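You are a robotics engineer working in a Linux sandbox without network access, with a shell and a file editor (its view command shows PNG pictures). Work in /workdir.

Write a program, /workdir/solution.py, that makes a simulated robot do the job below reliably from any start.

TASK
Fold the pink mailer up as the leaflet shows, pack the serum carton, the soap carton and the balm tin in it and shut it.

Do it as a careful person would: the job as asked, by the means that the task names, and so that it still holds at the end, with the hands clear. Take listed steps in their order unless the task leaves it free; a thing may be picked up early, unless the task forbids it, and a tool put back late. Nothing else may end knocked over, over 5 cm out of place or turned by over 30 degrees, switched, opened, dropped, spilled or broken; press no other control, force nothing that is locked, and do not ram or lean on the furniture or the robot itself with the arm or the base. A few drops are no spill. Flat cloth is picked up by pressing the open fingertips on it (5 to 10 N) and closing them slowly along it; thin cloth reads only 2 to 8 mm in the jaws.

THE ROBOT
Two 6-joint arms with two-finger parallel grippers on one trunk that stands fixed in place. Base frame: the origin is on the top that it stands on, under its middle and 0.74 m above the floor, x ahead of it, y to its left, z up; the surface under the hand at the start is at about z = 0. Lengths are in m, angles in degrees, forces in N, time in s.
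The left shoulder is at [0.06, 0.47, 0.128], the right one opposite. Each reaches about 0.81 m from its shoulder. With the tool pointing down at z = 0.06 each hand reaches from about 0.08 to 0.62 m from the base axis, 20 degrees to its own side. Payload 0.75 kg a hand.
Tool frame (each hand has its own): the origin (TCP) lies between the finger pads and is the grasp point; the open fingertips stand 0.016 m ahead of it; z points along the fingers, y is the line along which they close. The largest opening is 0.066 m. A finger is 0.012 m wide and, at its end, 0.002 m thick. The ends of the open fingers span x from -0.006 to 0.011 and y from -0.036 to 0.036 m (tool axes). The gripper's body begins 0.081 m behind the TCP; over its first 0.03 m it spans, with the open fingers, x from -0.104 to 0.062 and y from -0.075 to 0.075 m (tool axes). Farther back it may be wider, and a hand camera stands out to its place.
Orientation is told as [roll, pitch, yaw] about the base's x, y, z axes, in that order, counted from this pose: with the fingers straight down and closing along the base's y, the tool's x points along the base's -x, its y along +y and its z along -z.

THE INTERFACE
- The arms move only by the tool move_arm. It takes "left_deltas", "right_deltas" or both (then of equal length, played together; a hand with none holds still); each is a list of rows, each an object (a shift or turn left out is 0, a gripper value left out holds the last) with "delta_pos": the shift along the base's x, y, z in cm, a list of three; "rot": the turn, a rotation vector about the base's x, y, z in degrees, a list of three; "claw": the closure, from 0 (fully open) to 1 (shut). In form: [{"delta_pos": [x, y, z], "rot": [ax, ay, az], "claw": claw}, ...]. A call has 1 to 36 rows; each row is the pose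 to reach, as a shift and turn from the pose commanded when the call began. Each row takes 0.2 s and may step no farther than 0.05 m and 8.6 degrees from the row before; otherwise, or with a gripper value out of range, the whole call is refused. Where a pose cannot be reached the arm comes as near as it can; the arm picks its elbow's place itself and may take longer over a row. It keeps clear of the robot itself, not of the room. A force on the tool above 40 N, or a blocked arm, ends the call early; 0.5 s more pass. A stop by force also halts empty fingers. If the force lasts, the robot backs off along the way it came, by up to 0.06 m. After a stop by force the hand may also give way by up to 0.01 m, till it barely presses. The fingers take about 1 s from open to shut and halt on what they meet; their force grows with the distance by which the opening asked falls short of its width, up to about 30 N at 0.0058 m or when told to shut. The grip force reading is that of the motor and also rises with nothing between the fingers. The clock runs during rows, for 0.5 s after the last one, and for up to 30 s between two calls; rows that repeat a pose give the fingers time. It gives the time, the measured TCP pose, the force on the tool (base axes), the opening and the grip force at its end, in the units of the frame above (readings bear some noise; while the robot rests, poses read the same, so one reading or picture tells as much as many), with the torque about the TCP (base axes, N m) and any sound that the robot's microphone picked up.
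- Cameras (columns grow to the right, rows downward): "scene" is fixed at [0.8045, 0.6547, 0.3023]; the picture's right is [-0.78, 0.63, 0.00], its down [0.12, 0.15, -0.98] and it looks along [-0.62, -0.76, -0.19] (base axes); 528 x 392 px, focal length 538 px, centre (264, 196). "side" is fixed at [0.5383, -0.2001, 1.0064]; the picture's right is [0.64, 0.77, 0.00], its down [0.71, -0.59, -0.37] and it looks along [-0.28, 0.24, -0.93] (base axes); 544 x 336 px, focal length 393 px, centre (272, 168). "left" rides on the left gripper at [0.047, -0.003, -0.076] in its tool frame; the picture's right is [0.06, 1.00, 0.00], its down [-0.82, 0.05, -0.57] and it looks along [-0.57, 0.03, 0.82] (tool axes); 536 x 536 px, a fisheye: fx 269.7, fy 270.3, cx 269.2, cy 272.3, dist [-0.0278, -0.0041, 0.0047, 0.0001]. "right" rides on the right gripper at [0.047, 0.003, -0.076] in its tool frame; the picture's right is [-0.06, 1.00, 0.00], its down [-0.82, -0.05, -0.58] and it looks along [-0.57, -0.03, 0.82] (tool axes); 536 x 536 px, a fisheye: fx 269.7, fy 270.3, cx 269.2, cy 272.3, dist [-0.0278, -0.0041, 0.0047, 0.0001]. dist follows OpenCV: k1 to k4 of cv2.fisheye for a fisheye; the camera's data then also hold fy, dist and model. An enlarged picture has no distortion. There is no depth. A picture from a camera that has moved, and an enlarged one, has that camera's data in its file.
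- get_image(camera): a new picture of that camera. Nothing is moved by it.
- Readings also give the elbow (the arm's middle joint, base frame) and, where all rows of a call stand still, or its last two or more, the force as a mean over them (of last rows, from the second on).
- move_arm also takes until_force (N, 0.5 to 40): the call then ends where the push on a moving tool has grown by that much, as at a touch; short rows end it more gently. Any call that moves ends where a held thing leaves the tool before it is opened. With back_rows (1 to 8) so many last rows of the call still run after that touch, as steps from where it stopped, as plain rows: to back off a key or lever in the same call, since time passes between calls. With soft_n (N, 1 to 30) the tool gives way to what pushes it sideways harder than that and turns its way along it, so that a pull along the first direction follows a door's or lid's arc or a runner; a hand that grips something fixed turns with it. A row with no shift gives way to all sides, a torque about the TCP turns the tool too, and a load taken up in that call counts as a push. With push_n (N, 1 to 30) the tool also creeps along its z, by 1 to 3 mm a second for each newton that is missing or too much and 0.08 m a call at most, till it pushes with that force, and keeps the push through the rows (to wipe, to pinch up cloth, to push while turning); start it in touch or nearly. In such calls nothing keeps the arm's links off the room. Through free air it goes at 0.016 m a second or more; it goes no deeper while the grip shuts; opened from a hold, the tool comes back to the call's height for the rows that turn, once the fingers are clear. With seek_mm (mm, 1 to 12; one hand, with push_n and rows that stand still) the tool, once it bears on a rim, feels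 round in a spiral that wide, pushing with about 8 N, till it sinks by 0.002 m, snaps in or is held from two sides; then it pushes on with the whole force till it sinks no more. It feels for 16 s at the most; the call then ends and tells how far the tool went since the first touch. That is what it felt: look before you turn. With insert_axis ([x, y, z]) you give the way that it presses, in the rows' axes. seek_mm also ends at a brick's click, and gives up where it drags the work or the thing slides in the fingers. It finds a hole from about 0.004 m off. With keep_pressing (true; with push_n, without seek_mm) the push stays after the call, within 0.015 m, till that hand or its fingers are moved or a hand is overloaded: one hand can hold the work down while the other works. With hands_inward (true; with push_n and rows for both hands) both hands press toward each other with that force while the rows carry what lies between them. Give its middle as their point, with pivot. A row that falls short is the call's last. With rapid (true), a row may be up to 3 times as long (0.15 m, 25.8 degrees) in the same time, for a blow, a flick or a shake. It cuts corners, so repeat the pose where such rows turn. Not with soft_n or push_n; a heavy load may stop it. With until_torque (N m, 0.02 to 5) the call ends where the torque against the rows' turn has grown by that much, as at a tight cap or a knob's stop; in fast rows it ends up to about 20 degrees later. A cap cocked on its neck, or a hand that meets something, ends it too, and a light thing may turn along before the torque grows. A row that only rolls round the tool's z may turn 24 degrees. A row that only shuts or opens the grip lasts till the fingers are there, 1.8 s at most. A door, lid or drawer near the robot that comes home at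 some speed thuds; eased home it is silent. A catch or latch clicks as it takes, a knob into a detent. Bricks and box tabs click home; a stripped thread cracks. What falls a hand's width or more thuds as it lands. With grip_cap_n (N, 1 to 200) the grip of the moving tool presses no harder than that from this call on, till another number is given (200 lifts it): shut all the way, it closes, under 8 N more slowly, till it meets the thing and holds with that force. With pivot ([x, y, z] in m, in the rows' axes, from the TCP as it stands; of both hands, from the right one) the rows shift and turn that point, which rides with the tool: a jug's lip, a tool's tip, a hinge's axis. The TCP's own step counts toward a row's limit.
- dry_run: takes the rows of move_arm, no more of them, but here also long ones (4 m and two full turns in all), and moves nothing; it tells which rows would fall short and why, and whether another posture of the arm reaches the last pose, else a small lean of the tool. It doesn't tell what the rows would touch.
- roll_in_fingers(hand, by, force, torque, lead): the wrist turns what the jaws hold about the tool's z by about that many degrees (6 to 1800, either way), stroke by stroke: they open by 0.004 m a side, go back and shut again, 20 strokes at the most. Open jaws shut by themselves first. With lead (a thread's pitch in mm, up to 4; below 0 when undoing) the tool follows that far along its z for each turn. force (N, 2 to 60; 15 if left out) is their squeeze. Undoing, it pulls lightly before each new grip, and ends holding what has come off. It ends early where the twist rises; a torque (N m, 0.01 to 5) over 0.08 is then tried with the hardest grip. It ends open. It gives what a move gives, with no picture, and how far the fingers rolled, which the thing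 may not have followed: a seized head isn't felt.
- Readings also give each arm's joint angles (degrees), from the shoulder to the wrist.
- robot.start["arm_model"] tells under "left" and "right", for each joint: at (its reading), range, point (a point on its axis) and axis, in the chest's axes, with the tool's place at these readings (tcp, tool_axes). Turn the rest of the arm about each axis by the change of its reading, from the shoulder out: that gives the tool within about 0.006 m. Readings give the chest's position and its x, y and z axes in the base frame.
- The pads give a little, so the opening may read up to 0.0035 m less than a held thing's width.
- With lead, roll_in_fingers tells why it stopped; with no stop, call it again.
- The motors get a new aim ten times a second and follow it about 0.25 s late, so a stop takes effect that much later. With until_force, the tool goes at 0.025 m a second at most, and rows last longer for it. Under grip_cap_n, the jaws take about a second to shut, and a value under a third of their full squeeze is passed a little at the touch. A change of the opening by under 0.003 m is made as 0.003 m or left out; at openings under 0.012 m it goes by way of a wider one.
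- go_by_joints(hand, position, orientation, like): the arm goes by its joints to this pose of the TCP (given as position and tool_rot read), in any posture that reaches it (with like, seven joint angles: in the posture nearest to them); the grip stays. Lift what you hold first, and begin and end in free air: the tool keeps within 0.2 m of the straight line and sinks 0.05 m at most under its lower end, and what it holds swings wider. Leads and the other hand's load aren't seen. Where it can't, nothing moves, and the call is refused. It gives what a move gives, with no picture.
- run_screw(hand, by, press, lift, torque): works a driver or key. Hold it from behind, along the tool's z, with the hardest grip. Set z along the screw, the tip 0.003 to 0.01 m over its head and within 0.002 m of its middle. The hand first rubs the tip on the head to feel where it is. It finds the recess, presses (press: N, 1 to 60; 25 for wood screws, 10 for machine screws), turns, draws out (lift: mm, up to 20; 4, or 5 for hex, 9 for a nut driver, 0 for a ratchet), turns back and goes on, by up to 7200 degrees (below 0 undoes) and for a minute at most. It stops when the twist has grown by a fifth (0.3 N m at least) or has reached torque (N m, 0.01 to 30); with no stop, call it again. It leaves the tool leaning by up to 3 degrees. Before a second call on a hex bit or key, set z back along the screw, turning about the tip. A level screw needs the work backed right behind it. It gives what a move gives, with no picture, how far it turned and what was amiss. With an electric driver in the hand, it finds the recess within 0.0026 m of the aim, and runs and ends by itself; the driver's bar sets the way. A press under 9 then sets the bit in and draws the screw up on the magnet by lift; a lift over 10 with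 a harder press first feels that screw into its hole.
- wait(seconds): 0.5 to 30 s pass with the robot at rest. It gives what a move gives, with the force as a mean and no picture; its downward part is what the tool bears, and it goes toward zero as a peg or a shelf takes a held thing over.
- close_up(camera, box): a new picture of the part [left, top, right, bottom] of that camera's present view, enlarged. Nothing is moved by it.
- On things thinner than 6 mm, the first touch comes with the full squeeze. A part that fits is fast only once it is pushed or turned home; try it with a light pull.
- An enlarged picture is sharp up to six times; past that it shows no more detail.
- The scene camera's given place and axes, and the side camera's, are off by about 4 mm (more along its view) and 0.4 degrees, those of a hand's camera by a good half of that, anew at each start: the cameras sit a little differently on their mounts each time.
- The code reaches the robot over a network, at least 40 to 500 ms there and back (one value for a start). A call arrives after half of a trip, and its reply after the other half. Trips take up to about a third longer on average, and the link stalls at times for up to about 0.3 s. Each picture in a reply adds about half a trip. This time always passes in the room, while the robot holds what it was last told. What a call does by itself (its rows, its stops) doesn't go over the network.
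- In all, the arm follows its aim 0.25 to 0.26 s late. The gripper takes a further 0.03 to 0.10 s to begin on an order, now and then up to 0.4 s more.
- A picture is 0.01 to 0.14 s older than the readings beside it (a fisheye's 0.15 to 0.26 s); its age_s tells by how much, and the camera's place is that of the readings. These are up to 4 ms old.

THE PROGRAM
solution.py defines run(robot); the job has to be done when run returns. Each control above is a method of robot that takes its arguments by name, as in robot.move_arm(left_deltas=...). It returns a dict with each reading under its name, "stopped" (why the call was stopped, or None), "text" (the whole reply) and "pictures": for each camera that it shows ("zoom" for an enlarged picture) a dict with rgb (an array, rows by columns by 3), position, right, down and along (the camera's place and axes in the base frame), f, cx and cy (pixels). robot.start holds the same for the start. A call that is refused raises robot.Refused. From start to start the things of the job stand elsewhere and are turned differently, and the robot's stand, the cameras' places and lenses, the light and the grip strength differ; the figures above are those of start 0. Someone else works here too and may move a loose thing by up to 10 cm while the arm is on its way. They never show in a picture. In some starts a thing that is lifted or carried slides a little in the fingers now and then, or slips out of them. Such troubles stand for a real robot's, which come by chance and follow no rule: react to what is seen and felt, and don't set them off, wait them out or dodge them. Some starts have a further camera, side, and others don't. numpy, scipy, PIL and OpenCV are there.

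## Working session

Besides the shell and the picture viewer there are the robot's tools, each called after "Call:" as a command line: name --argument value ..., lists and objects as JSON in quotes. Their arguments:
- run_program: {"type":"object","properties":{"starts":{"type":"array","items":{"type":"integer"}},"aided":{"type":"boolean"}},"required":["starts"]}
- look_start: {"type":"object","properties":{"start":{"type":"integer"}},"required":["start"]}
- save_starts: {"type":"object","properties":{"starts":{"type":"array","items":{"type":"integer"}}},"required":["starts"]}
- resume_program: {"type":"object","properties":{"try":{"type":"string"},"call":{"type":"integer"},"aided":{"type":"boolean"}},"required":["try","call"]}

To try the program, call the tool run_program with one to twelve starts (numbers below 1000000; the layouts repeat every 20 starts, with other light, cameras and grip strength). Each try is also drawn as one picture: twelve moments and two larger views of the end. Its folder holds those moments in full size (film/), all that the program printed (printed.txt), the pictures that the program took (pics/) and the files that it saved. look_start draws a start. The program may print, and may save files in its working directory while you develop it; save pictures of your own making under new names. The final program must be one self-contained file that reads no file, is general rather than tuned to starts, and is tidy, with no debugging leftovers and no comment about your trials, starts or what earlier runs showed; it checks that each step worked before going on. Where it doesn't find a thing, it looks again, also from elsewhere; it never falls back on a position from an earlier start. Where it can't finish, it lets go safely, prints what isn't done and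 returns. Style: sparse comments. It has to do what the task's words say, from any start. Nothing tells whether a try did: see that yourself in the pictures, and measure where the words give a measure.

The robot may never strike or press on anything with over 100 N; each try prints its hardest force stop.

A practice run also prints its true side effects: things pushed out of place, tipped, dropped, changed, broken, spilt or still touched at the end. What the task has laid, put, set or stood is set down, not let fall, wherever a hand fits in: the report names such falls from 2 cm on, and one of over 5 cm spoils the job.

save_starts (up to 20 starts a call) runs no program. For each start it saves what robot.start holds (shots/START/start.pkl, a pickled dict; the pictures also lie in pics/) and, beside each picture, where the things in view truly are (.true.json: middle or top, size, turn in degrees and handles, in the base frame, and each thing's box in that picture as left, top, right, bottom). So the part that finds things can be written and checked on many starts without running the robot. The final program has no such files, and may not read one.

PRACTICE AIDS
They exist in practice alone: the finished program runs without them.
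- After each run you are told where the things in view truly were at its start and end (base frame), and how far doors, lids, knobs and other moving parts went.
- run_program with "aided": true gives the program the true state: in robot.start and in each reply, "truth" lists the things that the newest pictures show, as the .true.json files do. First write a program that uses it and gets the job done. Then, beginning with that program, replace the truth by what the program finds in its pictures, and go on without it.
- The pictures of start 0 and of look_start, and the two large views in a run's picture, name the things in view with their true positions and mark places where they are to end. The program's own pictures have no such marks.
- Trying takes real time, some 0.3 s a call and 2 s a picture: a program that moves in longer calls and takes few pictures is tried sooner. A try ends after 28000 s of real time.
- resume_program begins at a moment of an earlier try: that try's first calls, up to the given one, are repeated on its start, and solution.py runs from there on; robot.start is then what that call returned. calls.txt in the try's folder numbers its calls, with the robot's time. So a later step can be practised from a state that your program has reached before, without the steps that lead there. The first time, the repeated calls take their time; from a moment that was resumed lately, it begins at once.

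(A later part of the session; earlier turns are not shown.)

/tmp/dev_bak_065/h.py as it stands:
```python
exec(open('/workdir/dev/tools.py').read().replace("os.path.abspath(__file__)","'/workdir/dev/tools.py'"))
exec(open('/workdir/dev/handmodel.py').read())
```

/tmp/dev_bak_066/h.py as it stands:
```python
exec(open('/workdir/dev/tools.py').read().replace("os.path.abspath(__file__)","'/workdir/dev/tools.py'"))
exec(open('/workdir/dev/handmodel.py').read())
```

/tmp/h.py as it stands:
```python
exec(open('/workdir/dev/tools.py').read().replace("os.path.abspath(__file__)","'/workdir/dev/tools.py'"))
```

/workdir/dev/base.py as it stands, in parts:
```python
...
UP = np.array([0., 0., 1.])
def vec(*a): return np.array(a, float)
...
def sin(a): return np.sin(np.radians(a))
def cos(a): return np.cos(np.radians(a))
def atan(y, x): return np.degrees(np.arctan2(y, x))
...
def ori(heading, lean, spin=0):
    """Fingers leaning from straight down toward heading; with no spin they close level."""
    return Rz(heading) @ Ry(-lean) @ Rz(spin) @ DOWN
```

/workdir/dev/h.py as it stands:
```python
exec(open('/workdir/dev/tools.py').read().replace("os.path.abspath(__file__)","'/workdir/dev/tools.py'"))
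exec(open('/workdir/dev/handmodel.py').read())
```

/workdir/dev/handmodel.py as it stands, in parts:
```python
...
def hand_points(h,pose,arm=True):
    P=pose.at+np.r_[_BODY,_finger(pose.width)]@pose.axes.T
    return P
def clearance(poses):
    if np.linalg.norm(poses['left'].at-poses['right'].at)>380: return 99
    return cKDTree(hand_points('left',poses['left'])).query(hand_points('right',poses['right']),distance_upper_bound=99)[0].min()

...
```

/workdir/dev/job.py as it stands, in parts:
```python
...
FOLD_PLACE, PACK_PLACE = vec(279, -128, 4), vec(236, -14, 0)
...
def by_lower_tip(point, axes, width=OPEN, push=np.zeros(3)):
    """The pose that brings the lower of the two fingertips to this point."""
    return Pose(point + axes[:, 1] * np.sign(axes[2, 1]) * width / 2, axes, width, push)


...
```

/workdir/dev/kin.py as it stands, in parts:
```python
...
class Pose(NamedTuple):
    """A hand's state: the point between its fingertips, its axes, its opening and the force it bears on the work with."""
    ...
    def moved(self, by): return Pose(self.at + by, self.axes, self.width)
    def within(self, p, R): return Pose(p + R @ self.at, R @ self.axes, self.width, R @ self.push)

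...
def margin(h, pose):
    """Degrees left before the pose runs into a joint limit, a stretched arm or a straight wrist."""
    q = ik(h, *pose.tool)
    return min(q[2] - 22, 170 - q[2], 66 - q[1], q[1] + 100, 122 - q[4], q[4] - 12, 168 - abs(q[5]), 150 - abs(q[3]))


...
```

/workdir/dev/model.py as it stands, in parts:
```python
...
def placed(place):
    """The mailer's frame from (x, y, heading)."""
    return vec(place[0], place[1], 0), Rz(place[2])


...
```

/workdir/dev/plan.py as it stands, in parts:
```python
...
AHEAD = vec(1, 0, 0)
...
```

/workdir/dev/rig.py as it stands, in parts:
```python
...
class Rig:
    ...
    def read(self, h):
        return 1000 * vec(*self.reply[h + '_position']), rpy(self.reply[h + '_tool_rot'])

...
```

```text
start 78: the program ran to its end; ended at 903 s after 592 calls; force stops 0; side effects: none; picture: runs/069_start78/film.png
truly, at the start (base frame, m): pink mailer middle [0.272, -0.11, 0.002], turned 119.0 degrees; serum carton middle [0.202, 0.211, 0.024], turned 95.0 degrees; pink mailer inside top [0.268, -0.112, 0.003], turned 119.0 degrees; soap carton middle [0.271, 0.217, 0.02], turned 88.0 degrees; balm tin middle [0.346, 0.211, 0.02], turned 92.0 degrees; order board middle [0.274, 0.213, 0.005], turned 92.0 degrees; pink mailer front wall middle [0.35, -0.067, 0.002], turned to 0.0 degrees (shut 90.0, open 0.0); pink mailer back wall middle [0.193, -0.153, 0.002], turned to -0.0 degrees (shut 90.0, open 0.0); pink mailer right outer wall middle [0.21, 0.003, 0.002], turned to -0.0 degrees (shut 90.0, open 0.0); pink mailer right front ear middle [0.291, 0.039, 0.002], turned to -0.0 degrees (shut 90.0, open 0.0); pink mailer right back ear middle [0.136, -0.046, 0.002], turned to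 0.0 degrees (shut 90.0, open 0.0); pink mailer right wall top middle [0.193, 0.033, 0.002], turned to 0.0 degrees (shut 90.0, open 0.0); pink mailer left outer wall middle [0.334, -0.223, 0.002], turned to -0.0 degrees (shut 90.0, open 0.0); pink mailer left front ear middle [0.408, -0.174, 0.002], turned to -0.0 degrees (shut 90.0, open 0.0); pink mailer left back ear middle [0.253, -0.259, 0.002], turned to 0.0 degrees (shut 90.0, open 0.0); pink mailer right inner wall middle [0.177, 0.062, 0.002], turned to 0.0 degrees (shut 90.0, open 0.0)
truly, at the end (base frame, m): pink mailer middle [0.253, 0.017, 0.002], turned 104.0 degrees; serum carton middle [0.202, 0.211, 0.024], turned 95.0 degrees; pink mailer inside top [0.249, 0.016, 0.003], turned 104.0 degrees; soap carton middle [0.223, 0.057, 0.014], turned 14.0 degrees; balm tin middle [0.278, 0.008, 0.014], turned 37.0 degrees; pink mailer right wall top middle [0.23, 0.109, 0.062], turned to 92.8 degrees (shut 90.0, open 0.0); pink mailer right lid wing middle [0.169, 0.109, 0.121], turned to 0.1 degrees (shut 90.0, open 0.0); pink mailer lid middle [0.195, 0.003, 0.12], turned to -0.1 degrees (shut 90.0, open 0.0); pink mailer right inner wall middle [0.231, 0.106, 0.032], turned to 86.6 degrees (shut 90.0, open 0.0); pink mailer right outer wall middle [0.229, 0.113, 0.032], turned to 89.6 degrees (shut 90.0, open 0.0); pink mailer right front ear middle [0.262, 0.117, 0.031], turned to 89.5 degrees (shut 90.0, open 0.0); pink mailer right back ear middle [0.198, 0.101, 0.031], turned to 89.5 degrees (shut 90.0, open 0.0); pink mailer left lid wing middle [0.221, -0.104, 0.121], turned to 0.2 degrees (shut 90.0, open 0.0); pink mailer tuck flap middle [0.194, 0.002, 0.204], turned to 0.0 degrees (shut 90.0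, open 0.0); pink mailer front wall middle [0.311, 0.031, 0.032], turned to 89.4 degrees (shut 90.0, open 0.0); pink mailer back wall middle [0.195, 0.003, 0.032], turned to 89.6 degrees (shut 90.0, open 0.0)
truly, parts that move: pink mailer front wall turns from 90 (shut) to 0 (open) degrees: 0 at the start, 0 to 161.3 on the way, 89.4 at the end; pink mailer back wall turns from 90 (shut) to 0 (open) degrees: -0 at the start, -0 to 92.3 on the way, 89.6 at the end; pink mailer right outer wall turns from 90 (shut) to 0 (open) degrees: -0 at the start, -0.1 to 90.6 on the way, 89.6 at the end; pink mailer right front ear turns from 90 (shut) to 0 (open) degrees: -0 at the start, -78.8 to 172 on the way, 89.5 at the end; pink mailer right back ear turns from 90 (shut) to 0 (open) degrees: 0 at the start, 0 to 172 on the way, 89.5 at the end; pink mailer right wall top turns from 90 (shut) to 0 (open) degrees: 0 at the start, 0 to 98.8 on the way, 92.8 at the end; pink mailer left outer wall turns from 90 (shut) to 0 (open) degrees: -0 at the start, -0.1 to 90.5 on the way, 89.6 at the end; pink mailer left front ear turns from 90 (shut) to 0 (open) degrees: -0 at the start, -78.8 to 172 on the way, 89.5 at the end
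calibrated [7, 8] [ 270.2 -109.3   28.8] 1.02 1.0
held balm tin 0.92 [0.8 0.  0.9] [-0.  0.  0.] 47.0
held soap carton 0.82 [-0.3  0.   0.5] [-0. -1. -0.] 43.0
Starting a step anew, as the soap carton is not in the box
held soap carton 0.83 [-2.7 -0.   5.3] [-0.  -0.5  0. ] 43.0
Starting a step anew, as the soap carton is not in the box
Starting a step anew, as the soap carton is not between the fingers
held soap carton 0.86 [ 0.  -0.   5.8] [ 0.  -1.2  0. ] 43.0
Starting a step anew, as the soap carton is not in the box
held soap carton 0.85 [-0.8  0.   2.5] [ 0. -2.  0.] 43.0
Starting a step anew, as the soap carton is not in the box
held soap carton 0.84 [1.  0.  3.5] [ 0.  -0.2 -0. ] 43.0
STUCK in pack_soap the soap carton is not in the box

start 79: the program ran to its end; ended at 1111 s after 620 calls; force stops 2, the hardest at 40 N; side effects: none; picture: runs/069_start79/film.png
truly, at the start (base frame, m): pink mailer middle [0.279, -0.087, 0.002], turned 123.0 degrees; serum carton middle [0.194, 0.22, 0.024], turned 90.0 degrees; pink mailer inside top [0.276, -0.089, 0.003], turned 123.0 degrees; soap carton middle [0.264, 0.22, 0.02], turned 83.0 degrees; balm tin middle [0.338, 0.209, 0.02], turned 87.0 degrees; pink mailer front wall middle [0.353, -0.038, 0.002], turned to 0.0 degrees (shut 90.0, open 0.0); pink mailer left front ear middle [0.419, -0.14, 0.002], turned to -0.0 degrees (shut 90.0, open 0.0); pink mailer left outer wall middle [0.35, -0.195, 0.002], turned to -0.0 degrees (shut 90.0, open 0.0); pink mailer left wall top middle [0.368, -0.223, 0.002], turned to 0.0 degrees (shut 90.0, open 0.0); pink mailer back wall middle [0.204, -0.137, 0.002], turned to -0.0 degrees (shut 90.0, open 0.0); pink mailer right front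 ear middle [0.286, 0.062, 0.002], turned to -0.0 degrees (shut 90.0, open 0.0); pink mailer left back ear middle [0.272, -0.237, 0.002], turned to 0.0 degrees (shut 90.0, open 0.0); pink mailer left inner wall middle [0.387, -0.251, 0.002], turned to 0.0 degrees (shut 90.0, open 0.0); pink mailer right outer wall middle [0.208, 0.021, 0.002], turned to -0.0 degrees (shut 90.0, open 0.0); pink mailer right wall top middle [0.189, 0.049, 0.002], turned to 0.0 degrees (shut 90.0, open 0.0); pink mailer right back ear middle [0.139, -0.035, 0.002], turned to 0.0 degrees (shut 90.0, open 0.0)
truly, at the end (base frame, m): pink mailer middle [0.25, -0.016, 0.002], turned 89.0 degrees; serum carton middle [0.241, -0.073, 0.018], turned -2.0 degrees; pink mailer inside top [0.246, -0.016, 0.003], turned 89.0 degrees; soap carton middle [0.23, 0.028, 0.014], turned -2.0 degrees; balm tin middle [0.272, -0.024, 0.014], turned 16.0 degrees; pink mailer left wall top middle [0.249, -0.111, 0.062], turned to 93.7 degrees (shut 90.0, open 0.0); pink mailer right back ear middle [0.22, 0.08, 0.03], turned to 89.5 degrees (shut 90.0, open 0.0); pink mailer left outer wall middle [0.248, -0.114, 0.032], turned to 89.6 degrees (shut 90.0, open 0.0); pink mailer left front ear middle [0.282, -0.111, 0.031], turned to 89.5 degrees (shut 90.0, open 0.0); pink mailer left lid wing middle [0.248, -0.102, 0.038], turned to 92.9 degrees (shut 90.0, open 0.0); pink mailer right wall top middle [0.252, 0.079, 0.063], turned to 88.2 degrees (shut 90.0, open 0.0); pink mailer left inner wall middle [0.249, -0.107, 0.032], turned to 85.7 degrees (shut 90.0, open 0.0); pink mailer left back ear middle [0.216, -0.11, 0.03], turned to 89.5 degrees (shut 90.0, open 0.0); pink mailer right outer wall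 middle [0.252, 0.083, 0.032], turned to 89.5 degrees (shut 90.0, open 0.0); pink mailer right inner wall middle [0.252, 0.076, 0.033], turned to 91.1 degrees (shut 90.0, open 0.0); pink mailer right lid wing middle [0.251, 0.07, 0.038], turned to 92.3 degrees (shut 90.0, open 0.0)
truly, parts that move: pink mailer front wall turns from 90 (shut) to 0 (open) degrees: 0 at the start, 0 to 161.1 on the way, 89.2 at the end; pink mailer left front ear turns from 90 (shut) to 0 (open) degrees: -0 at the start, -78.3 to 172 on the way, 89.5 at the end; pink mailer left outer wall turns from 90 (shut) to 0 (open) degrees: -0 at the start, -0.1 to 90.5 on the way, 89.6 at the end; pink mailer left wall top turns from 90 (shut) to 0 (open) degrees: 0 at the start, -0.2 to 97.8 on the way, 93.7 at the end; pink mailer back wall turns from 90 (shut) to 0 (open) degrees: -0 at the start, -0 to 92.3 on the way, 91.2 at the end; pink mailer right front ear turns from 90 (shut) to 0 (open) degrees: -0 at the start, -78.3 to 172 on the way, 89.5 at the end; pink mailer left back ear turns from 90 (shut) to 0 (open) degrees: 0 at the start, 0 to 172 on the way, 89.5 at the end; pink mailer left inner wall turns from 90 (shut) to 0 (open) degrees: 0 at the start, -0.2 to 106 on the way, 85.7 at the end
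calibrated [7, 8] [273.5 -84.3  34. ] 0.94 0.98
Starting a step anew, as stopped in row 8 (left hand): the force on the tool passed its limit at 40 N (the readings are from after the stop); the commanded pose is now the measured one
Starting a step anew, as stopped in row 7 (left hand): the force on the tool passed its limit at 40 N (the readings are from after the stop); the commanded pose is now the measured one
held balm tin 0.8 [-1.7 -0.   3.7] [ 0.   5.5 -0. ] 46.6
Starting a step anew, as stopped in row 6 (left hand): the held thing left the tool; the commanded pose is now the measured one
held soap carton 0.87 [ 0.5  0.  -5.7] [-0.  -2.8 -0. ] 43.0
Starting a step anew, as stopped in row 10 (left hand): the held thing left the tool; the commanded pose is now the measured one
held serum carton 0.66 [  3.1   0.  -12.7] [-0.   4.8 -0. ] 27.9
DONE shut
```

```bash
cd /workdir && python3 dev/story.py 069_start{68,69,70,71,72,73,74,75,76,77,78,79} > /tmp/story.txt; grep -E "=====|lift_front" /tmp/story.txt | sed -e 's/lift_front\/lift,in row//g; s/(left hand): the force on t[h]*//g; s/STOP//g;s/LETGO//g' | paste - - | cut -c1-230; ./tr "'069_start68',70,231,only='lift_front/lift',full=True" | grep -vE "settle|land" | sed -e 's/lift_front\///' | cut -c1-170 | grep -E "lift:90" | head -14
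```

```text
===== 069_start68 gauge [-0.3  1.6 -0.4]	lift_front              71 93 f0.97 front -0/0 | 112 f0.99 front -0/0 | 139 f0.99 front 0/0 | 167 f0.99 front 1/1 | 213 f0.99 front 0/0 102:( 7 )  129:( 8 )  157:( 6 )  203:( 5 )  231:( 6 )
===== 069_start69 gauge [-1.5 -0.7  0.1]	lift_front              57 77 f0.93 front 20/20 
===== 069_start70 gauge [-0.8  1.2 -0.1]	lift_front              71 91 f0.95 front 9/9 | 103 f0.96 front 32/32 
===== 069_start71 gauge [-2.3 -1.6  0.3]	lift_front              57 84 f0.99 front -1/0 | 111 f0.98 front -1/0 | 134 f0.96 front 5/6 | 148 f0.97 front 29/29 74:( 9 )  101:( 11 ) 
===== 069_start72 gauge [3.7 0.9 0.4]	lift_front              57 84 f0.99 front -0/0 | 105 f0.95 front 7/7 | 119 f0.93 front 31/30 74:( 8 ) 
===== 069_start73 gauge [ 3.9  0.8 -0.4]	lift_front              56 83 f0.99 front 0/0 | 111 f0.97 front 1/1 | 139 f0.95 front 1/1 | 180 f0.94 front 29/28 73:( 8 )  101:( 7 )  129:( 5 ) 
===== 069_start74 gauge [-1.7  2.9  0.3]	lift_front              57 79 f0.93 front 10/10 | 93 f0.92 front 31/31 
===== 069_start75 gauge [3.4 3.3 0.5]	lift_front              57 84 f1.00 front -0/0 | 112 f1.00 front 0/1 | 134 f0.94 front 9/10 | 148 f0.97 front 33/33 74:( 10 )  102:( 6 ) 
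===== 069_start76 gauge [ 2.1 -1.9 -0.1]	lift_front              75 95 f0.96 front 19/19 
===== 069_start77 gauge [4.1 3.9 1.1]	lift_front              71 93 f0.97 front 19/19 
===== 069_start78 gauge [-1.6  0.7  0. ]	lift_front              74 96 f0.98 front 10/10 | 108 f0.99 front 31/31 
===== 069_start79 gauge [-5.5  2.9  0.6]	lift_front              74 100 f0.99 front -0/0 | 127 f0.99 front 1/1 | 150 f0.92 front 28/27 90:( 8 )  117:( 7 ) 
87 lift:907 |L [-18 -23 3] d[-0.2 -0.2 -0.9] F[-12 0 24] P[10 0 -20] w0.0 |R [97 -28 4] d[0.7 -0.4 0.3] F[17 1 3] P[-15 0 -1] w43.7
88 lift:907 |L [-18 -22 4] d[0.6 -0.1 -0.4] F[-5 -2 23] P[5 0 -20] w0.0 |R [47 -27 32] d[-18.7 1.1 -22.4] F[2 2 0] P[-7 0 -13] w41.4
89 lift:907 |L [-18 -23 4] d[0.5 -0.2 -0.2] F[0 -2 25] P[0 0 -20] w0.0 |R [76 -28 71] d[-0.2 -0.4 2.7] F[-2 -2 -1] P[0 0 0] w41.4
101 lift:907 |L [-18 -22 3] d[0.7 0. -0.8] F[-12 -6 23] P[11 0 -20] w0.0 |R [97 -27 4] d[0.2 1.2 -0.3] F[16 -1 6] P[-16 0 -1] w44.0
102 lift:907 |L [-19 -22 5] d[0.3 0.3 0.5] F[-2 1 4] P[5 0 -20] w0.0 |R [94 -29 13] d[28.2 -0.7 -41.3] F[0 0 0] P[-8 0 -14] w41.8 M[-4.1 0.1 -0.8] STOP stopped in row 7 (
128 lift:907 |L [-18 -23 3] d[-0. -0.3 -1.2] F[-11 0 24] P[12 0 -20] w0.0 |R [97 -29 3] d[0.7 -0.7 -0.5] F[16 -2 9] P[-17 0 -1] w43.7
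129 lift:907 |L [-17 -23 4] d[0.6 -0.2 0.1] F[0 0 3] P[6 0 -20] w0.0 |R [93 -31 10] d[27. -3. -44.2] F[-2 -2 0] P[-8 0 -15] w41.4 M[-5.2 0.2 -1.3] STOP stopped in row 8 (
156 lift:907 |L [-19 -20 3] d[-0.1 -0.1 -1.3] F[-14 -1 25] P[13 0 -20] w0.0 |R [97 -29 3] d[0.4 -1.2 -0.6] F[18 0 7] P[-18 0 -1] w44.8
157 lift:907 |L [-17 -20 4] d[1.1 0.2 0.1] F[0 0 1] P[6 0 -20] w0.0 |R [94 -30 5] d[28.4 -2.2 -49.1] F[-1 -1 0] P[-9 0 -16] w41.4 M[-5.2 0.6 -1.1] STOP stopped in row 6 (
202 lift:907 |L [-16 -24 3] d[0.1 0. -1.3] F[-13 1 23] P[13 0 -20] w0.0 |R [97 -27 4] d[0.5 0.8 -0.4] F[16 -2 6] P[-19 0 -1] w43.7
203 lift:907 |L [-11 -23 5] d[5.1 1.2 0.4] F[0 0 2] P[6 0 -20] w0.0 |R [94 -27 4] d[28.9 1.3 -50.7] F[1 1 1] P[-9 0 -17] w41.4 M[-5.2 0.4 -0.8] STOP stopped in row 5 (lef
230 lift:907 |L [-12 -21 3] d[6.1 1.6 -0.7] F[-12 -6 23] P[14 0 -20] w0.0 |R [96 -28 3] d[-0.3 0.4 -1. ] F[19 -2 10] P[-20 0 -1] w44.0
231 lift:907 |L [-2 -18 4] d[16. 4.5 -0.3] F[-3 2 7] P[7 0 -20] w0.0 |R [88 -32 4] d[22.8 -3.7 -50.2] F[-1 -2 0] P[-10 0 -18] w41.8 M[-10.1 0.4 -1.9] STOP stopped in row 
```

```bash
cd /workdir && cat > /tmp/m4.py <<'E'
exec(open('/workdir/dev/h.py').read())
F=placed(FOLD_PLACE)
def path(v,angle=64,length=61.3,lean=8):
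    hinge,out=vec(59,v,0),AHEAD; axes=ori(atan(-out[1],-out[0]),lean,90)
    def at(a,r,width=42): return by_lower_tip(hinge+r*(out*cos(a)+UP*sin(a)),axes,width)
    return [at(0,length+3,54).moved(80*UP),at(0,length+3,54)]+[at(a,length-3) for a in (0,20,40,50,angle)]+[at(angle,length-12),at(angle-4,length+14)]
for u in (-18,5,15,25,32):
  for head,lean,spin in ((-35,38,90),(-35,48,90),(-45,50,90),(-55,50,90),(-45,58,90),(-45,45,180),(-55,45,180),(-45,45,0)):
    P=Pose(vec(u,-22,4),ori(head,lean,spin),0)
    c=min(clearance({'left':P.within(*F),'right':R.within(*F)}) for R in path(-28))
    X=hand_points('left',P); body=((X-P.at)@P.axes[:,2]<-40)
    print(u,(head,lean,spin),'clear %.0f margin %.0f low %.0f'%(c,min(margin('left',P.moved(z*UP).within(*placed(FOLD_PLACE+[7,-7,0]))) for z in (0,60,130)),X[body,2].min()),end=' | ')
  print()
E
python3 /tmp/m4.py | sed 's/clear/c/g;s/margin/m/g'; sed -n '/start75/,/start76/p' /tmp/story.txt | grep -E "side" | cut -c1-700;  ./tr "'069_start75',255,330" | grep -vE "settle" | sed -e 's/close_side\///' | cut -c1-190 | grep -A16 raise_back | head -30
```

```text
-18 (-35, 38, 90) c 10 m 12 low 24 | -18 (-35, 48, 90) c 28 m -5 low 7 | -18 (-45, 50, 90) c 28 m -5 low 3 | -18 (-55, 50, 90) c 25 m 1 low 3 | -18 (-45, 58, 90) c 41 m -10 low -13 | -18 (-45, 45, 180) c 41 m 18 low -16 | -18 (-55, 45, 180) c 37 m 15 low -16 | -18 (-45, 45, 0) c 2 m 17 low 20 | 
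5 (-35, 38, 90) c 2 m 11 low 24 | 5 (-35, 48, 90) c 16 m -3 low 7 | 5 (-45, 50, 90) c 18 m -2 low 3 | 5 (-55, 50, 90) c 13 m 6 low 3 | 5 (-45, 58, 90) c 32 m -12 low -13 | 5 (-45, 45, 180) c 21 m 17 low -16 | 5 (-55, 45, 180) c 17 m 14 low -16 | 5 (-45, 45, 0) c 2 m 17 low 20 | 
15 (-35, 38, 90) c 1 m 10 low 24 | 15 (-35, 48, 90) c 11 m -1 low 7 | 15 (-45, 50, 90) c 12 m -1 low 3 | 15 (-55, 50, 90) c 8 m 8 low 3 | 15 (-45, 58, 90) c 28 m -11 low -13 | 15 (-45, 45, 180) c 11 m 17 low -16 | 15 (-55, 45, 180) c 8 m 14 low -16 | 15 (-45, 45, 0) c 1 m 16 low 20 | 
25 (-35, 38, 90) c 1 m 8 low 24 | 25 (-35, 48, 90) c 5 m -0 low 7 | 25 (-45, 50, 90) c 5 m 1 low 3 | 25 (-55, 50, 90) c 4 m 8 low 3 | 25 (-45, 58, 90) c 21 m -10 low -13 | 25 (-45, 45, 180) c 4 m 16 low -16 | 25 (-55, 45, 180) c 5 m 13 low -16 | 25 (-45, 45, 0) c 1 m 16 low 20 | 
32 (-35, 38, 90) c 1 m 6 low 24 | 32 (-35, 48, 90) c 3 m 1 low 7 | 32 (-45, 50, 90) c 2 m 2 low 3 | 32 (-55, 50, 90) c 3 m 8 low 3 | 32 (-45, 58, 90) c 16 m -10 low -13 | 32 (-45, 45, 180) c 4 m 16 low -16 | 32 (-55, 45, 180) c 2 m 13 low -16 | 32 (-45, 45, 0) c 1 m 16 low 20 | 
lift_side_left         239 253 f0.93 ou+ -1/? to+ 17/? in+ 11/30 
crease_side_left       253 268 f0.91 ou+ 36/? to+ 46/41 in+ 30/31 
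close_side_left        268 272 f0.95 back -0/? | 283 f0.81 back 80/89 | 290 f0.40 back 29/? | 294 f0.52 e[ 1.3 -4.2  0.5] back 27/? | 297 f0.52 e[ 1.5 -4.2  0.5] back 27/? | 300 f0.51 e[ 1.1 -4.3  0.6] lid -0/? tuck 55/? back 28/? | 304 f0.40 e[ 1.7 -4.2  0. ] back 24/? | 307 f0.40 e[ 1.8 -4.3 -0. ] back 23/? | 310 f0.40 e[ 2.2 -4.4 -0.2] lid -3/? tuck 55/? back 23/? | 316 f0.43 e[ 0.9 -3.1  0.5] ou+ 30/40 to+ 6/41 in+ 4/30 | 320 f0.54 e[ 1.8 -4.4  0.4] ou+ 31/40 to+ 65/41 in+ 43/30 | 323 f0.53 e[ 1.4 -4.2  0.5] back 27/? ou+ 31/40 to+ 0/41 in+ 0/30 | 326 f0.52 lid 78/? tuck 90/? ou+ 33/40 to+ 65/41 in+ 43/30 | 330 f0.40 e[ 0.2 -4.3  0.5] ou+ 31/40 to+ 0/41 in+ 0/30 | 333 f0.54 e[ 5.6 -3.4 -
273 hold_back_wall/raise_back_wall:996 |R [-66 -95 91] d[1.6 -0.8 0.4] F[0 0 1] P[0 0 0] w23.4
274 hold_back_wall/raise_back_wall:997 |R [-68 -95 46] d[0.1 -0.4 0.2] F[0 -1 1] P[0 0 0] w23.4
275 hold_back_wall/raise_back_wall:999 |R [-68 -95 45] d[0.3 -0.4 -0.9] F[-1 0 3] P[0 0 0] w1.8 baea-=90
276 hold_back_wall/raise_back_wall:1000 |R [-10 -97 6] d[4.4 -2.2 -2.2] F[3 0 12] P[0 0 -14] w1.8 M[1.8 4. 3.5] baea-=85 back=90
277 hold_back_wall/raise_back_wall:1007 |R [-13 -96 6] d[1.8 -2. -5.1] F[3 1 2] P[0 0 -14] w1.8 M[-0.3 3.5 3. ]
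278 hold_back_wall/raise_back_wall:1007 |R [-13 -97 6] d[1.6 -2.1 -7.9] F[1 1 0] P[0 0 -14] w1.8 M[-0.3 3.2 3. ]
279 hold_back_wall/raise_back_wall:1007 |R [-15 -98 9] d[0. -3.4 -8. ] F[1 1 -1] P[0 0 -14] w1.9 M[-2.3 2. 3.2]
280 hold_back_wall/raise_back_wall:1007 |R [-15 -98 9] d[0. -3.4 -8.1] F[0 0 0] P[0 0 -14] w1.9 M[-2.3 2. 3.2]
282    see [ 260.3 -125.7    1.3] 
283    see [ 260.3 -125.7    1.3] 
284 e_side/hold_back_wall/release/leave_back_ear:1010 |R [-19 -95 17] d[-0.6 0.8 0. ] F[0 0 -2] P[0 0 0] w21.8 baea-=87 back=39
285 e_side/hold_back_wall/release/leave_back_ear:1011 |R [-3 -98 91] d[0.5 -2.1 -1.4] F[0 1 -2] P[0 0 0] w21.8
286 hold_back_wall/see/rise:901 |R [-3 -97 135] d[0.4 -1.4 0.2] F[1 0 0] P[0 0 0] w21.8
287 hold_back_wall/see:1207 |R [24 -166 161] d[-0.8 -0.6 0.6] F[2 2 1] P[0 0 0] w65.8
289    see [ 261.9 -124.     1. ] 
290    see [ 261.9 -124.     1. ] 
291 hold_back_wall/see:1211 |R [40 -166 213] d[-0.1 -1. -2.1] F[-2 0 -2] P[0 0 0] w65.8
293    see [ 261.9 -124.     1. ] 
294    see [ 261.9 -124.     1. ] 
296    see [ 261.9 -124.     1. ] 
297    see [ 261.9 -124.     1. ] 
299    see [ 261.9 -124.     1. ] 
300    see [ 261.9 -124.     1. ] 
301 hold_back_wall/see:1211 |R [-10 -166 188] d[0.2 -1.3 -1.8] F[2 0 1] P[0 0 0] w65.8
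```

```bash
cd /workdir; wc -l dev/*.py; cat mk; cat dev/plan.py
```

```text
   34 dev/base.py
   63 dev/calib.py
   91 dev/devx.py
   20 dev/e2.py
   15 dev/e6.py
   26 dev/ev.py
    2 dev/h.py
   26 dev/handmodel.py
   98 dev/items.py
   17 dev/items_ev.py
  313 dev/job.py
  102 dev/kin.py
   50 dev/model.py
  390 dev/plan.py
  178 dev/rig.py
   78 dev/sim.py
   21 dev/story.py
   11 dev/tabs.py
   52 dev/tools.py
  195 dev/track.py
  137 dev/vision.py
 1919 total
#!/bin/bash
# usage: mk 'dev_run args' ['run globs', step]
cd /workdir/dev; cat $(cat LIB) > ../solution.py
if [ -n "$2" ]; then python3 -c "
import base64,glob,pickle,sys
out=[]
for pat in '$2'.split():
    f=sorted(glob.glob('/workdir/runs/'+pat))[-1]; d=pickle.load(open(f+'/dev.pkl','rb')); S=d['marks']['$3']
    if 't' not in S: r=[e['reply'] for e in d['log'][:S['calls']-d['base']] if 'right_position' in e['reply']][-1]; S['t']=r['t']; S['p']=r['right_position']
    out.append(S); print(f,'resume at call',S['calls'],file=sys.stderr)
print('import base64\nSTATES=pickle.loads(base64.b64decode(%r))'%base64.b64encode(pickle.dumps(out)))" >> ../solution.py; fi
echo "def run(robot): dev_run(robot,$1)" >> ../solution.py; python3 -m py_compile ../solution.py; date


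# ---------------------------------------------------------------- the job

AHEAD = vec(1, 0, 0)


def lookout(h, u, z=160): return Pose(vec(u, 165 * SIDE[h], z), inward(h, 18))


class Job(Hands):
    def __init__(self, rig, place):
        super().__init__(rig, place)
        self.holding = None

    def measure(self, h, *names):
        """Takes the mailer's place and the named angles from this hand's picture and the scene camera's, if they show it."""
        before = Shape(self.place, self.angles)
        centre = vec(*self.place[:2], 85 if self.angles.get('back', 0) > 60 else 40)
        view = self.rig.look(h)
        shape = follow(before, [view, self.rig.zoom(centre, 155)], names)
        if shape.fit < .72:
            wide = follow(before, [view, self.rig.zoom(centre, 280)], names, 112, 32, 8)
            shape = wide if wide.fit > shape.fit + .05 else shape
        self.shape = shape  # dev
        if shape.fit > .55:
            self.place = shape.place
            for name in names:
                self.angles.update({part: shape.angles[part] for part in guesses(name)[0]})
        return shape.fit > .55

    def see(self, h, *names):
        """Looks at the mailer from this hand's side; where that fails, from farther off and at all its loose panels."""
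        self.rise(h, 135)
        spot = lookout(h, -25 if any(name[0] == 'back ear' for name in names) else 25)
        if np.linalg.norm(self.aim(h).at - spot.at) > (12 if names else 60):
            self.travel(hold=2, **{h: [spot]})
        if self.measure(h, *names):
            return
        for u, z in ((40, 215), (-10, 190)):
            self.travel(hold=2, **{h: [lookout(h, u, z)]})
            if self.measure(h, *names) or any(self.measure(h, *dict.fromkeys((name, *names))) for name in ('back', 'lid')):
                return
        raise Stuck('the mailer cannot be made out')

    def make_room(self, h):
        self.rise(h, 135)
        self.rig.travel(**{h: [Pose(vec(300, 220 * SIDE[h] - 80, 190), inward(h, 10))]})

    def bend(self, crease):
        """How far a crease stands bent; for a side wall, its three together."""
        return sum(self.angles.get(name, 0) for name in (side_wall(crease[1], 0, 0, 0) if crease[0] == 'outer' else [crease]))

    def closed(self, s): return self.angles.get(('outer', s), 0) > 80

    def square(self, slack=(7, 7, 2.5)):
        """Slides the mailer to where both hands reach all of it; turning it takes both side walls lying flat."""
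        for _ in range(3):
            flat = self.bend(('outer', 1)) < 12
            if (abs(self.place - FOLD_PLACE) * [1, 1, flat] < slack).all():
                return
            self.release()
            for h in HANDS:
                self.rise(h, 135)
            if flat:
                for h in HANDS:
                    self.pin(h, Pose(vec(30, 132 * SIDE[h], 0), inward(h, 14), 0), 6, 90)
                self.drag(HANDS, FOLD_PLACE)
                self.rise('left', 135)
            else:
                self.pin('right', Pose(vec(-10, -39, 0), inward('right', 10, 180), 0), 6, 135)
                self.drag(['right'], np.r_[FOLD_PLACE[:2], self.place[2]])
            self.see('right')

    def hold(self, h, u, v, axes, force=24):
        if self.holding != (h, u, v):
            near = self.aim(h).at[2] < 30
            self.rise(h, 22)
            self.pin(h, Pose(vec(u, v, 0), axes, 0), force, 18 if near else 130)
            self.holding = h, u, v
            self.see(other(h))
            if np.linalg.norm(self.pose(h).at[:2] - [u, v]) > 14:
                raise Stuck('the mailer has moved under the fingers')

    def hold_for_front(self): self.hold('left', -18, -22, ori(-35, 38, 90), 20)

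    def lift_front(self):
        self.hold_for_front()
        self.lift('right', vec(59, -28, 0), AHEAD, 61.3, 64, 15)
        self.angles['front'] = 25
        self.see('right', 'front')

    def fold_front(self):
        self.hold_for_front()
        self.fold('right', vec(59, -22, 0), AHEAD, 61.3, ori(150, 45, 90), 0, 166, 9, 10)
        self.angles.update({'front': 96, ('front ear', 1): -45, ('front ear', -1): -45})
        self.see('right', 'front')

    def hold_beside(self, h, u):
        self.hold(other(h), u, *((45, ori(-65, 35, 90)) if h == 'right' else (-39, inward('right', 10, 180))))

    def lift_back_ear(self, h):
        self.hold_beside(h, -84)
        self.lift(h, vec(-84, 94.5 * SIDE[h], 0), vec(0, SIDE[h], 0), 55.8, 62, 7)
        self.angles['back ear', SIDE[h]] = 25
        self.see(h, ('back ear', SIDE[h]))

    def fold_back_ear(self, h):
        self.hold_beside(h, -84)
        self.fold(h, vec(-84, 94.5 * SIDE[h], 0), vec(0, SIDE[h], 0), 55.8, inward(h, 32), 46, 173, 2)
        self.angles['back ear', SIDE[h]] = 92
        self.see(h, ('back ear', SIDE[h]))

    def fold_front_ear(self, h):
        self.hold_for_side(h)
        self.sweep_front_ear(h)
        self.crease_front_ear(h)
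        self.angles.update({('front ear', SIDE[h]): 94, 'front': 88})
        self.see(h, 'front', ('front ear', SIDE[h]))

    def hold_for_side(self, h):
        if h == 'left':
            self.hold_beside(h, -24)
        else:
            self.hold_box()

    def hold_box(self):
        if self.holding != 'wall':
            self.take_side('left')
            self.holding = 'wall'
            self.gripping('left', 5, 14, 'the side wall')
            self.see('right')

    def lift_side(self, h):
        s = SIDE[h]
        self.hold_for_side(h)
        self.lift(h, vec(0, 162.5 * s, 0), vec(0, s, 0), 62.7, 70, 9)
        self.angles.update(side_wall(s, 0, 0, 23))
        self.see(h, ('outer', s))

    def crease_side(self, h):
        s = SIDE[h]
        self.hold_for_side(h)
        self.raise_side(h)
        self.crease_top(h)
        self.angles.update(side_wall(s, 41, 54, 26))
        self.see(h, ('outer', s))

    def hold_back_wall(self):
        for _ in range(3):
            if self.holding != 'back ear':
                self.holding = None
                self.see('right', 'back')
                self.raise_back_wall(self.angles.get('back', 0))
                self.holding, self.angles['back'] = 'back ear', 88
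            self.see('left', 'back')
            if self.angles['back'] > 83:
                return
            self.release()
        raise Stuck('the back wall does not stand')

    def release(self):
        if self.holding == 'back ear':
            self.leave_back_ear()
            if not self.closed(1):
                self.angles['back'] = .55 * self.angles['back'] - 5
        elif self.holding == 'wall':
            self.let_side_go('left')
        elif self.holding in (('tuck', 'left'), ('tuck', 'right')):
            self.leave_tuck(self.holding[1], self.angles.get('tuck', 0))
        elif self.holding == 'item' and self.rig.width('left') > 15:
            self.put_back()
        self.holding, self.rig.carrying = None, False

    def close_side(self, h):
        s = SIDE[h]
        self.hold_back_wall() if h == 'left' else self.hold_box()
        self.rig.heard = 0
        self.roll_side(h)
        self.leave_side(h)
        self.angles.update(side_wall(s, 90, 85, 95))
        self.see(h, ('outer', s))

    def lock_side(self, h):
        """Each of the wall's two tabs clicks as it goes home; if they do not, the wall is rolled over again."""
        s = SIDE[h]
        for _ in range(3):
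            if self.closed(s):
                if h == 'left':
                    self.make_room('left')
                    self.release()
                    self.see('right')
                self.seat_side(s)
                self.see('right', ('outer', s))
                if self.closed(s) and self.rig.heard >= 2:
                    return
            self.close_side(h)
        raise Stuck('the tabs do not go home')

    def bring_box(self):
        self.hold_box()
        self.make_room('right')
        self.drag(['left'], PACK_PLACE)
        self.release()
        self.see('left')
        if (abs(self.place - PACK_PLACE) > [16, 16, 9]).any():
            raise Stuck('the box is not where it is to be packed')

    def gripping(self, h, least, most, what):
        if not least < self.rig.width(h) < most:
            raise Stuck('%s is not between the fingers' % what)

    def spot(self, item): return Finder(item, self.rig.look('left')).search()

    def find(self, item):
        for x, y, yaw in ((265, 215, 80), (330, 130, 40), (300, 320, 70), (275, 10, 0), (360, 40, 20), (230, 250, 90)):
            self.rise('left', 135)
            self.rig.travel(hold=2, left=[Pose(vec(x, y, 150), Rz(yaw) @ ori(180, 8, 180))])
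            found = self.spot(item)
            if found:
                return found
        raise Stuck('the %s is nowhere to be seen' % item.name)

    def reach_for(self, item):
        """Brings the open fingers over the item till it is seen to lie right under them; gives the pose to grip it at."""
        def grip_at(p, R):
            yaw = np.interp(p[1], [110, 170], [0, 70]) if item.round else (atan(R[1, 0], R[0, 0]) + 62) % 180 - 62
            return item.grip.within(p, Rz(min(yaw, 104)))
        take = grip_at(*self.find(item))
        for _ in range(5):
            far = np.linalg.norm((self.rig.arms['left'].aim.at - take.at)[:2]) > 15
            if far:
                self.rise('left', 100)
            self.rig.travel(left=[take.moved(95 * UP)] * int(far) + [take.moved(38 * UP)])
            self.rig.settle('left', tries=1)
            before, take = take, grip_at(*self.spot(item) or self.find(item))
            if np.linalg.norm(take.at - before.at) < 7 and self.rig.arms['left'].aim.at[2] < 70:
                return take
        raise Stuck('the %s does not stay put' % item.name)

    def slide_of(self, item):
        """How far the held item has slid along its length and its height."""
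        hand, grip = self.rig.pose('left'), item.grip
        R = hand.axes @ grip.axes.T
        p = hand.at - R @ grip.at
        rating, now, turned = Finder(item, self.rig.look('left')).climb(p, R, (1, 0, 1, 0, 1, 0))
        slide = R.T @ (now - p) * (rating > .5)
        print('held', item.name, round(rating, 2), (R.T @ (now - p)).round(1), vr(R.T @ turned).round(1), round(self.rig.width('left'), 1))  # dev
        return np.clip(slide - np.clip(slide, -2, 2), -14, 14)

    def put_back(self):
        rig, held = self.rig, self.taken.but(width=0)
        if np.linalg.norm((rig.pose('left').at - held.at)[:2]) > 15:
            self.rise('left', 100)
            rig.travel(left=[held.moved(90 * UP)])
        rig.go(step=10, left=[held])
        rig.go(hold=3, left=[self.taken])
        self.rise('left', 100)

    def pack(self, item):
        rig, wide = self.rig, item.size[1]
        take = self.taken = self.reach_for(item)
        rig.go(step=10, left=[take.moved((item.size[2] - 3) * UP)])
        rig.settle('left')
        rig.go(step=10, left=[take])
        rig.go(hold=5, left=[take.but(width=0)])
        self.holding, rig.carrying = 'item', True
        self.gripping('left', wide - 5, wide + 3, 'the ' + item.name)
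        held = item.grip.but(width=0)
        put = held.within(vec(*item.spot, CARD + wide / 2 * abs(sin(item.tilt))), Rx(item.tilt))
        rig.go(step=15, left=[take.moved(80 * UP).but(width=0)])
        gate = [held.moved(vec(35, 170, 95))] * int(self.aim('left').at[1] > 140)
        self.travel(left=gate + [put.moved(vec(10, 10, 85))])
        if not self.measure('left'):
            raise Stuck('the box cannot be made out')
        put = put.moved(-self.slide_of(item))
        self.gripping('left', wide - 5, wide + 3, 'the ' + item.name)
        self.go(step=15, left=[put.moved(70 * UP), put.moved(30 * UP)])
        rig.settle('left')
        self.go(step=6, left=[put.moved(-UP)])
        self.holding, rig.carrying = None, False
        self.go(hold=3, left=[put.but(width=wide + 5)])
        self.go(step=15, hold=1, left=[put.moved(by).but(width=wide + 5) for by in (60 * UP, vec(15, 15, 95))])
        found = self.spot(item)
        if not found or (abs(self.local(Pose(*found)).at[:2]) > [45, 80]).any():
            raise Stuck('the %s is not in the box' % item.name)
        self.see('left')

    def hold_tuck(self, h):
        if self.holding != ('tuck', h):
            self.take_tuck(h, self.angles.get('tuck', 0))
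            self.holding = 'tuck', h
            self.gripping(h, .6, 6, 'the tuck flap')
            self.go(**{h: [self.aim(h).but(push=-8 * UP)]})

    def fold_tuck(self):
        self.hold_tuck('left')
        self.crease_tuck('left')
        self.angles['tuck'] = 55
        self.see('right', 'tuck')

    def fold_wing(self, h):
        self.hold_tuck(other(h))
        if h == 'left':
            self.see(h)
        self.pinch_wing(h)
        self.leave_wing(h)
        self.angles['wing', SIDE[h]] = 96
        self.see(h, ('wing', SIDE[h]))
        self.release()
        self.see(other(h))

    def shut(self):
        self.shut_lid()
        self.angles.update(lid=90, tuck=90)
        self.see('right', 'lid')

    def stages(self):
        """In the leaflet's order: the action, its argument, and the crease that has to stand at so many degrees after it."""
        yield self.square, None, None, 0
        yield self.lift_front, None, 'front', 13
        yield self.fold_front, None, 'front', 84
        for h in ('right', 'left'):
            yield self.lift_back_ear, h, ('back ear', SIDE[h]), 14
            yield self.fold_back_ear, h, ('back ear', SIDE[h]), 82
        for h in HANDS:
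            yield self.fold_front_ear, h, ('front ear', SIDE[h]), 80
            yield self.lift_side, h, ('outer', SIDE[h]), 14
            yield self.crease_side, h, ('outer', SIDE[h]), 92
            yield self.close_side, h, ('outer', SIDE[h]), 250
            yield self.lock_side, h, None, 0
        yield self.bring_box, None, None, 0
        for item in ITEMS:
            yield self.pack, item, None, 0
        yield self.fold_tuck, None, 'tuck', 28
        for h in ('right', 'left'):
            yield self.fold_wing, h, ('wing', SIDE[h]), 84
        yield self.shut, None, 'lid', 82

    def let_go(self):
        """Opens both hands and draws them back the way their fingers point."""
        self.release()
        for h in HANDS:
            self.rig.limit_grip(h)
            now = self.pose(h)
            if now.at[2] < 150:
                now = now.but(width=min(now.width + 16, OPEN))
                back = now.moved(-70 * now.axes[:, 2])
                self.go(hold=3, **{h: [now]})
                self.go(step=15, **{h: [back, back.moved(max(140 - back.at[2], 0) * UP)]})

    def do(self, action, argument, crease, least):
        """Tries a step till it is seen to have worked."""
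        why = None
        for attempt in range(6):
            self.effort = 1 + .07 * attempt
            try:
                if why:
                    print('Starting a step anew, as', why)
                    self.let_go()
                    self.see('right', *[crease] * bool(crease))
                    if crease and self.bend(crease) >= least:
                        return
                why = None
                if not self.closed(1):
                    self.square((18, 18, 7))
                action(*[argument] * bool(argument))
                if not crease or self.bend(crease) >= least:
                    return
            except Stuck as trouble:
                why = str(trouble)
        raise Stuck(why or 'the card did not keep its fold')


def run(robot):
    rig, job, todo = Rig(robot), None, ['folding, packing and shutting the mailer']
    try:
        job = Job(rig, calibrate(rig))
        job.see('right')
        stages = list(job.stages())
        todo = [' '.join(filter(None, (action.__name__.replace('_', ' '), getattr(what, 'name', what)))) for action, what, *_ in stages]
        for stage in stages:
            job.do(*stage)
            todo.pop(0)
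        print('The mailer is folded, packed and shut.')
    except Stuck as trouble:
        print('Stopped, as %s. Not done: %s.' % (trouble, ', '.join(todo)))
        if job:
            with contextlib.suppress(Stuck):
                job.let_go()
```

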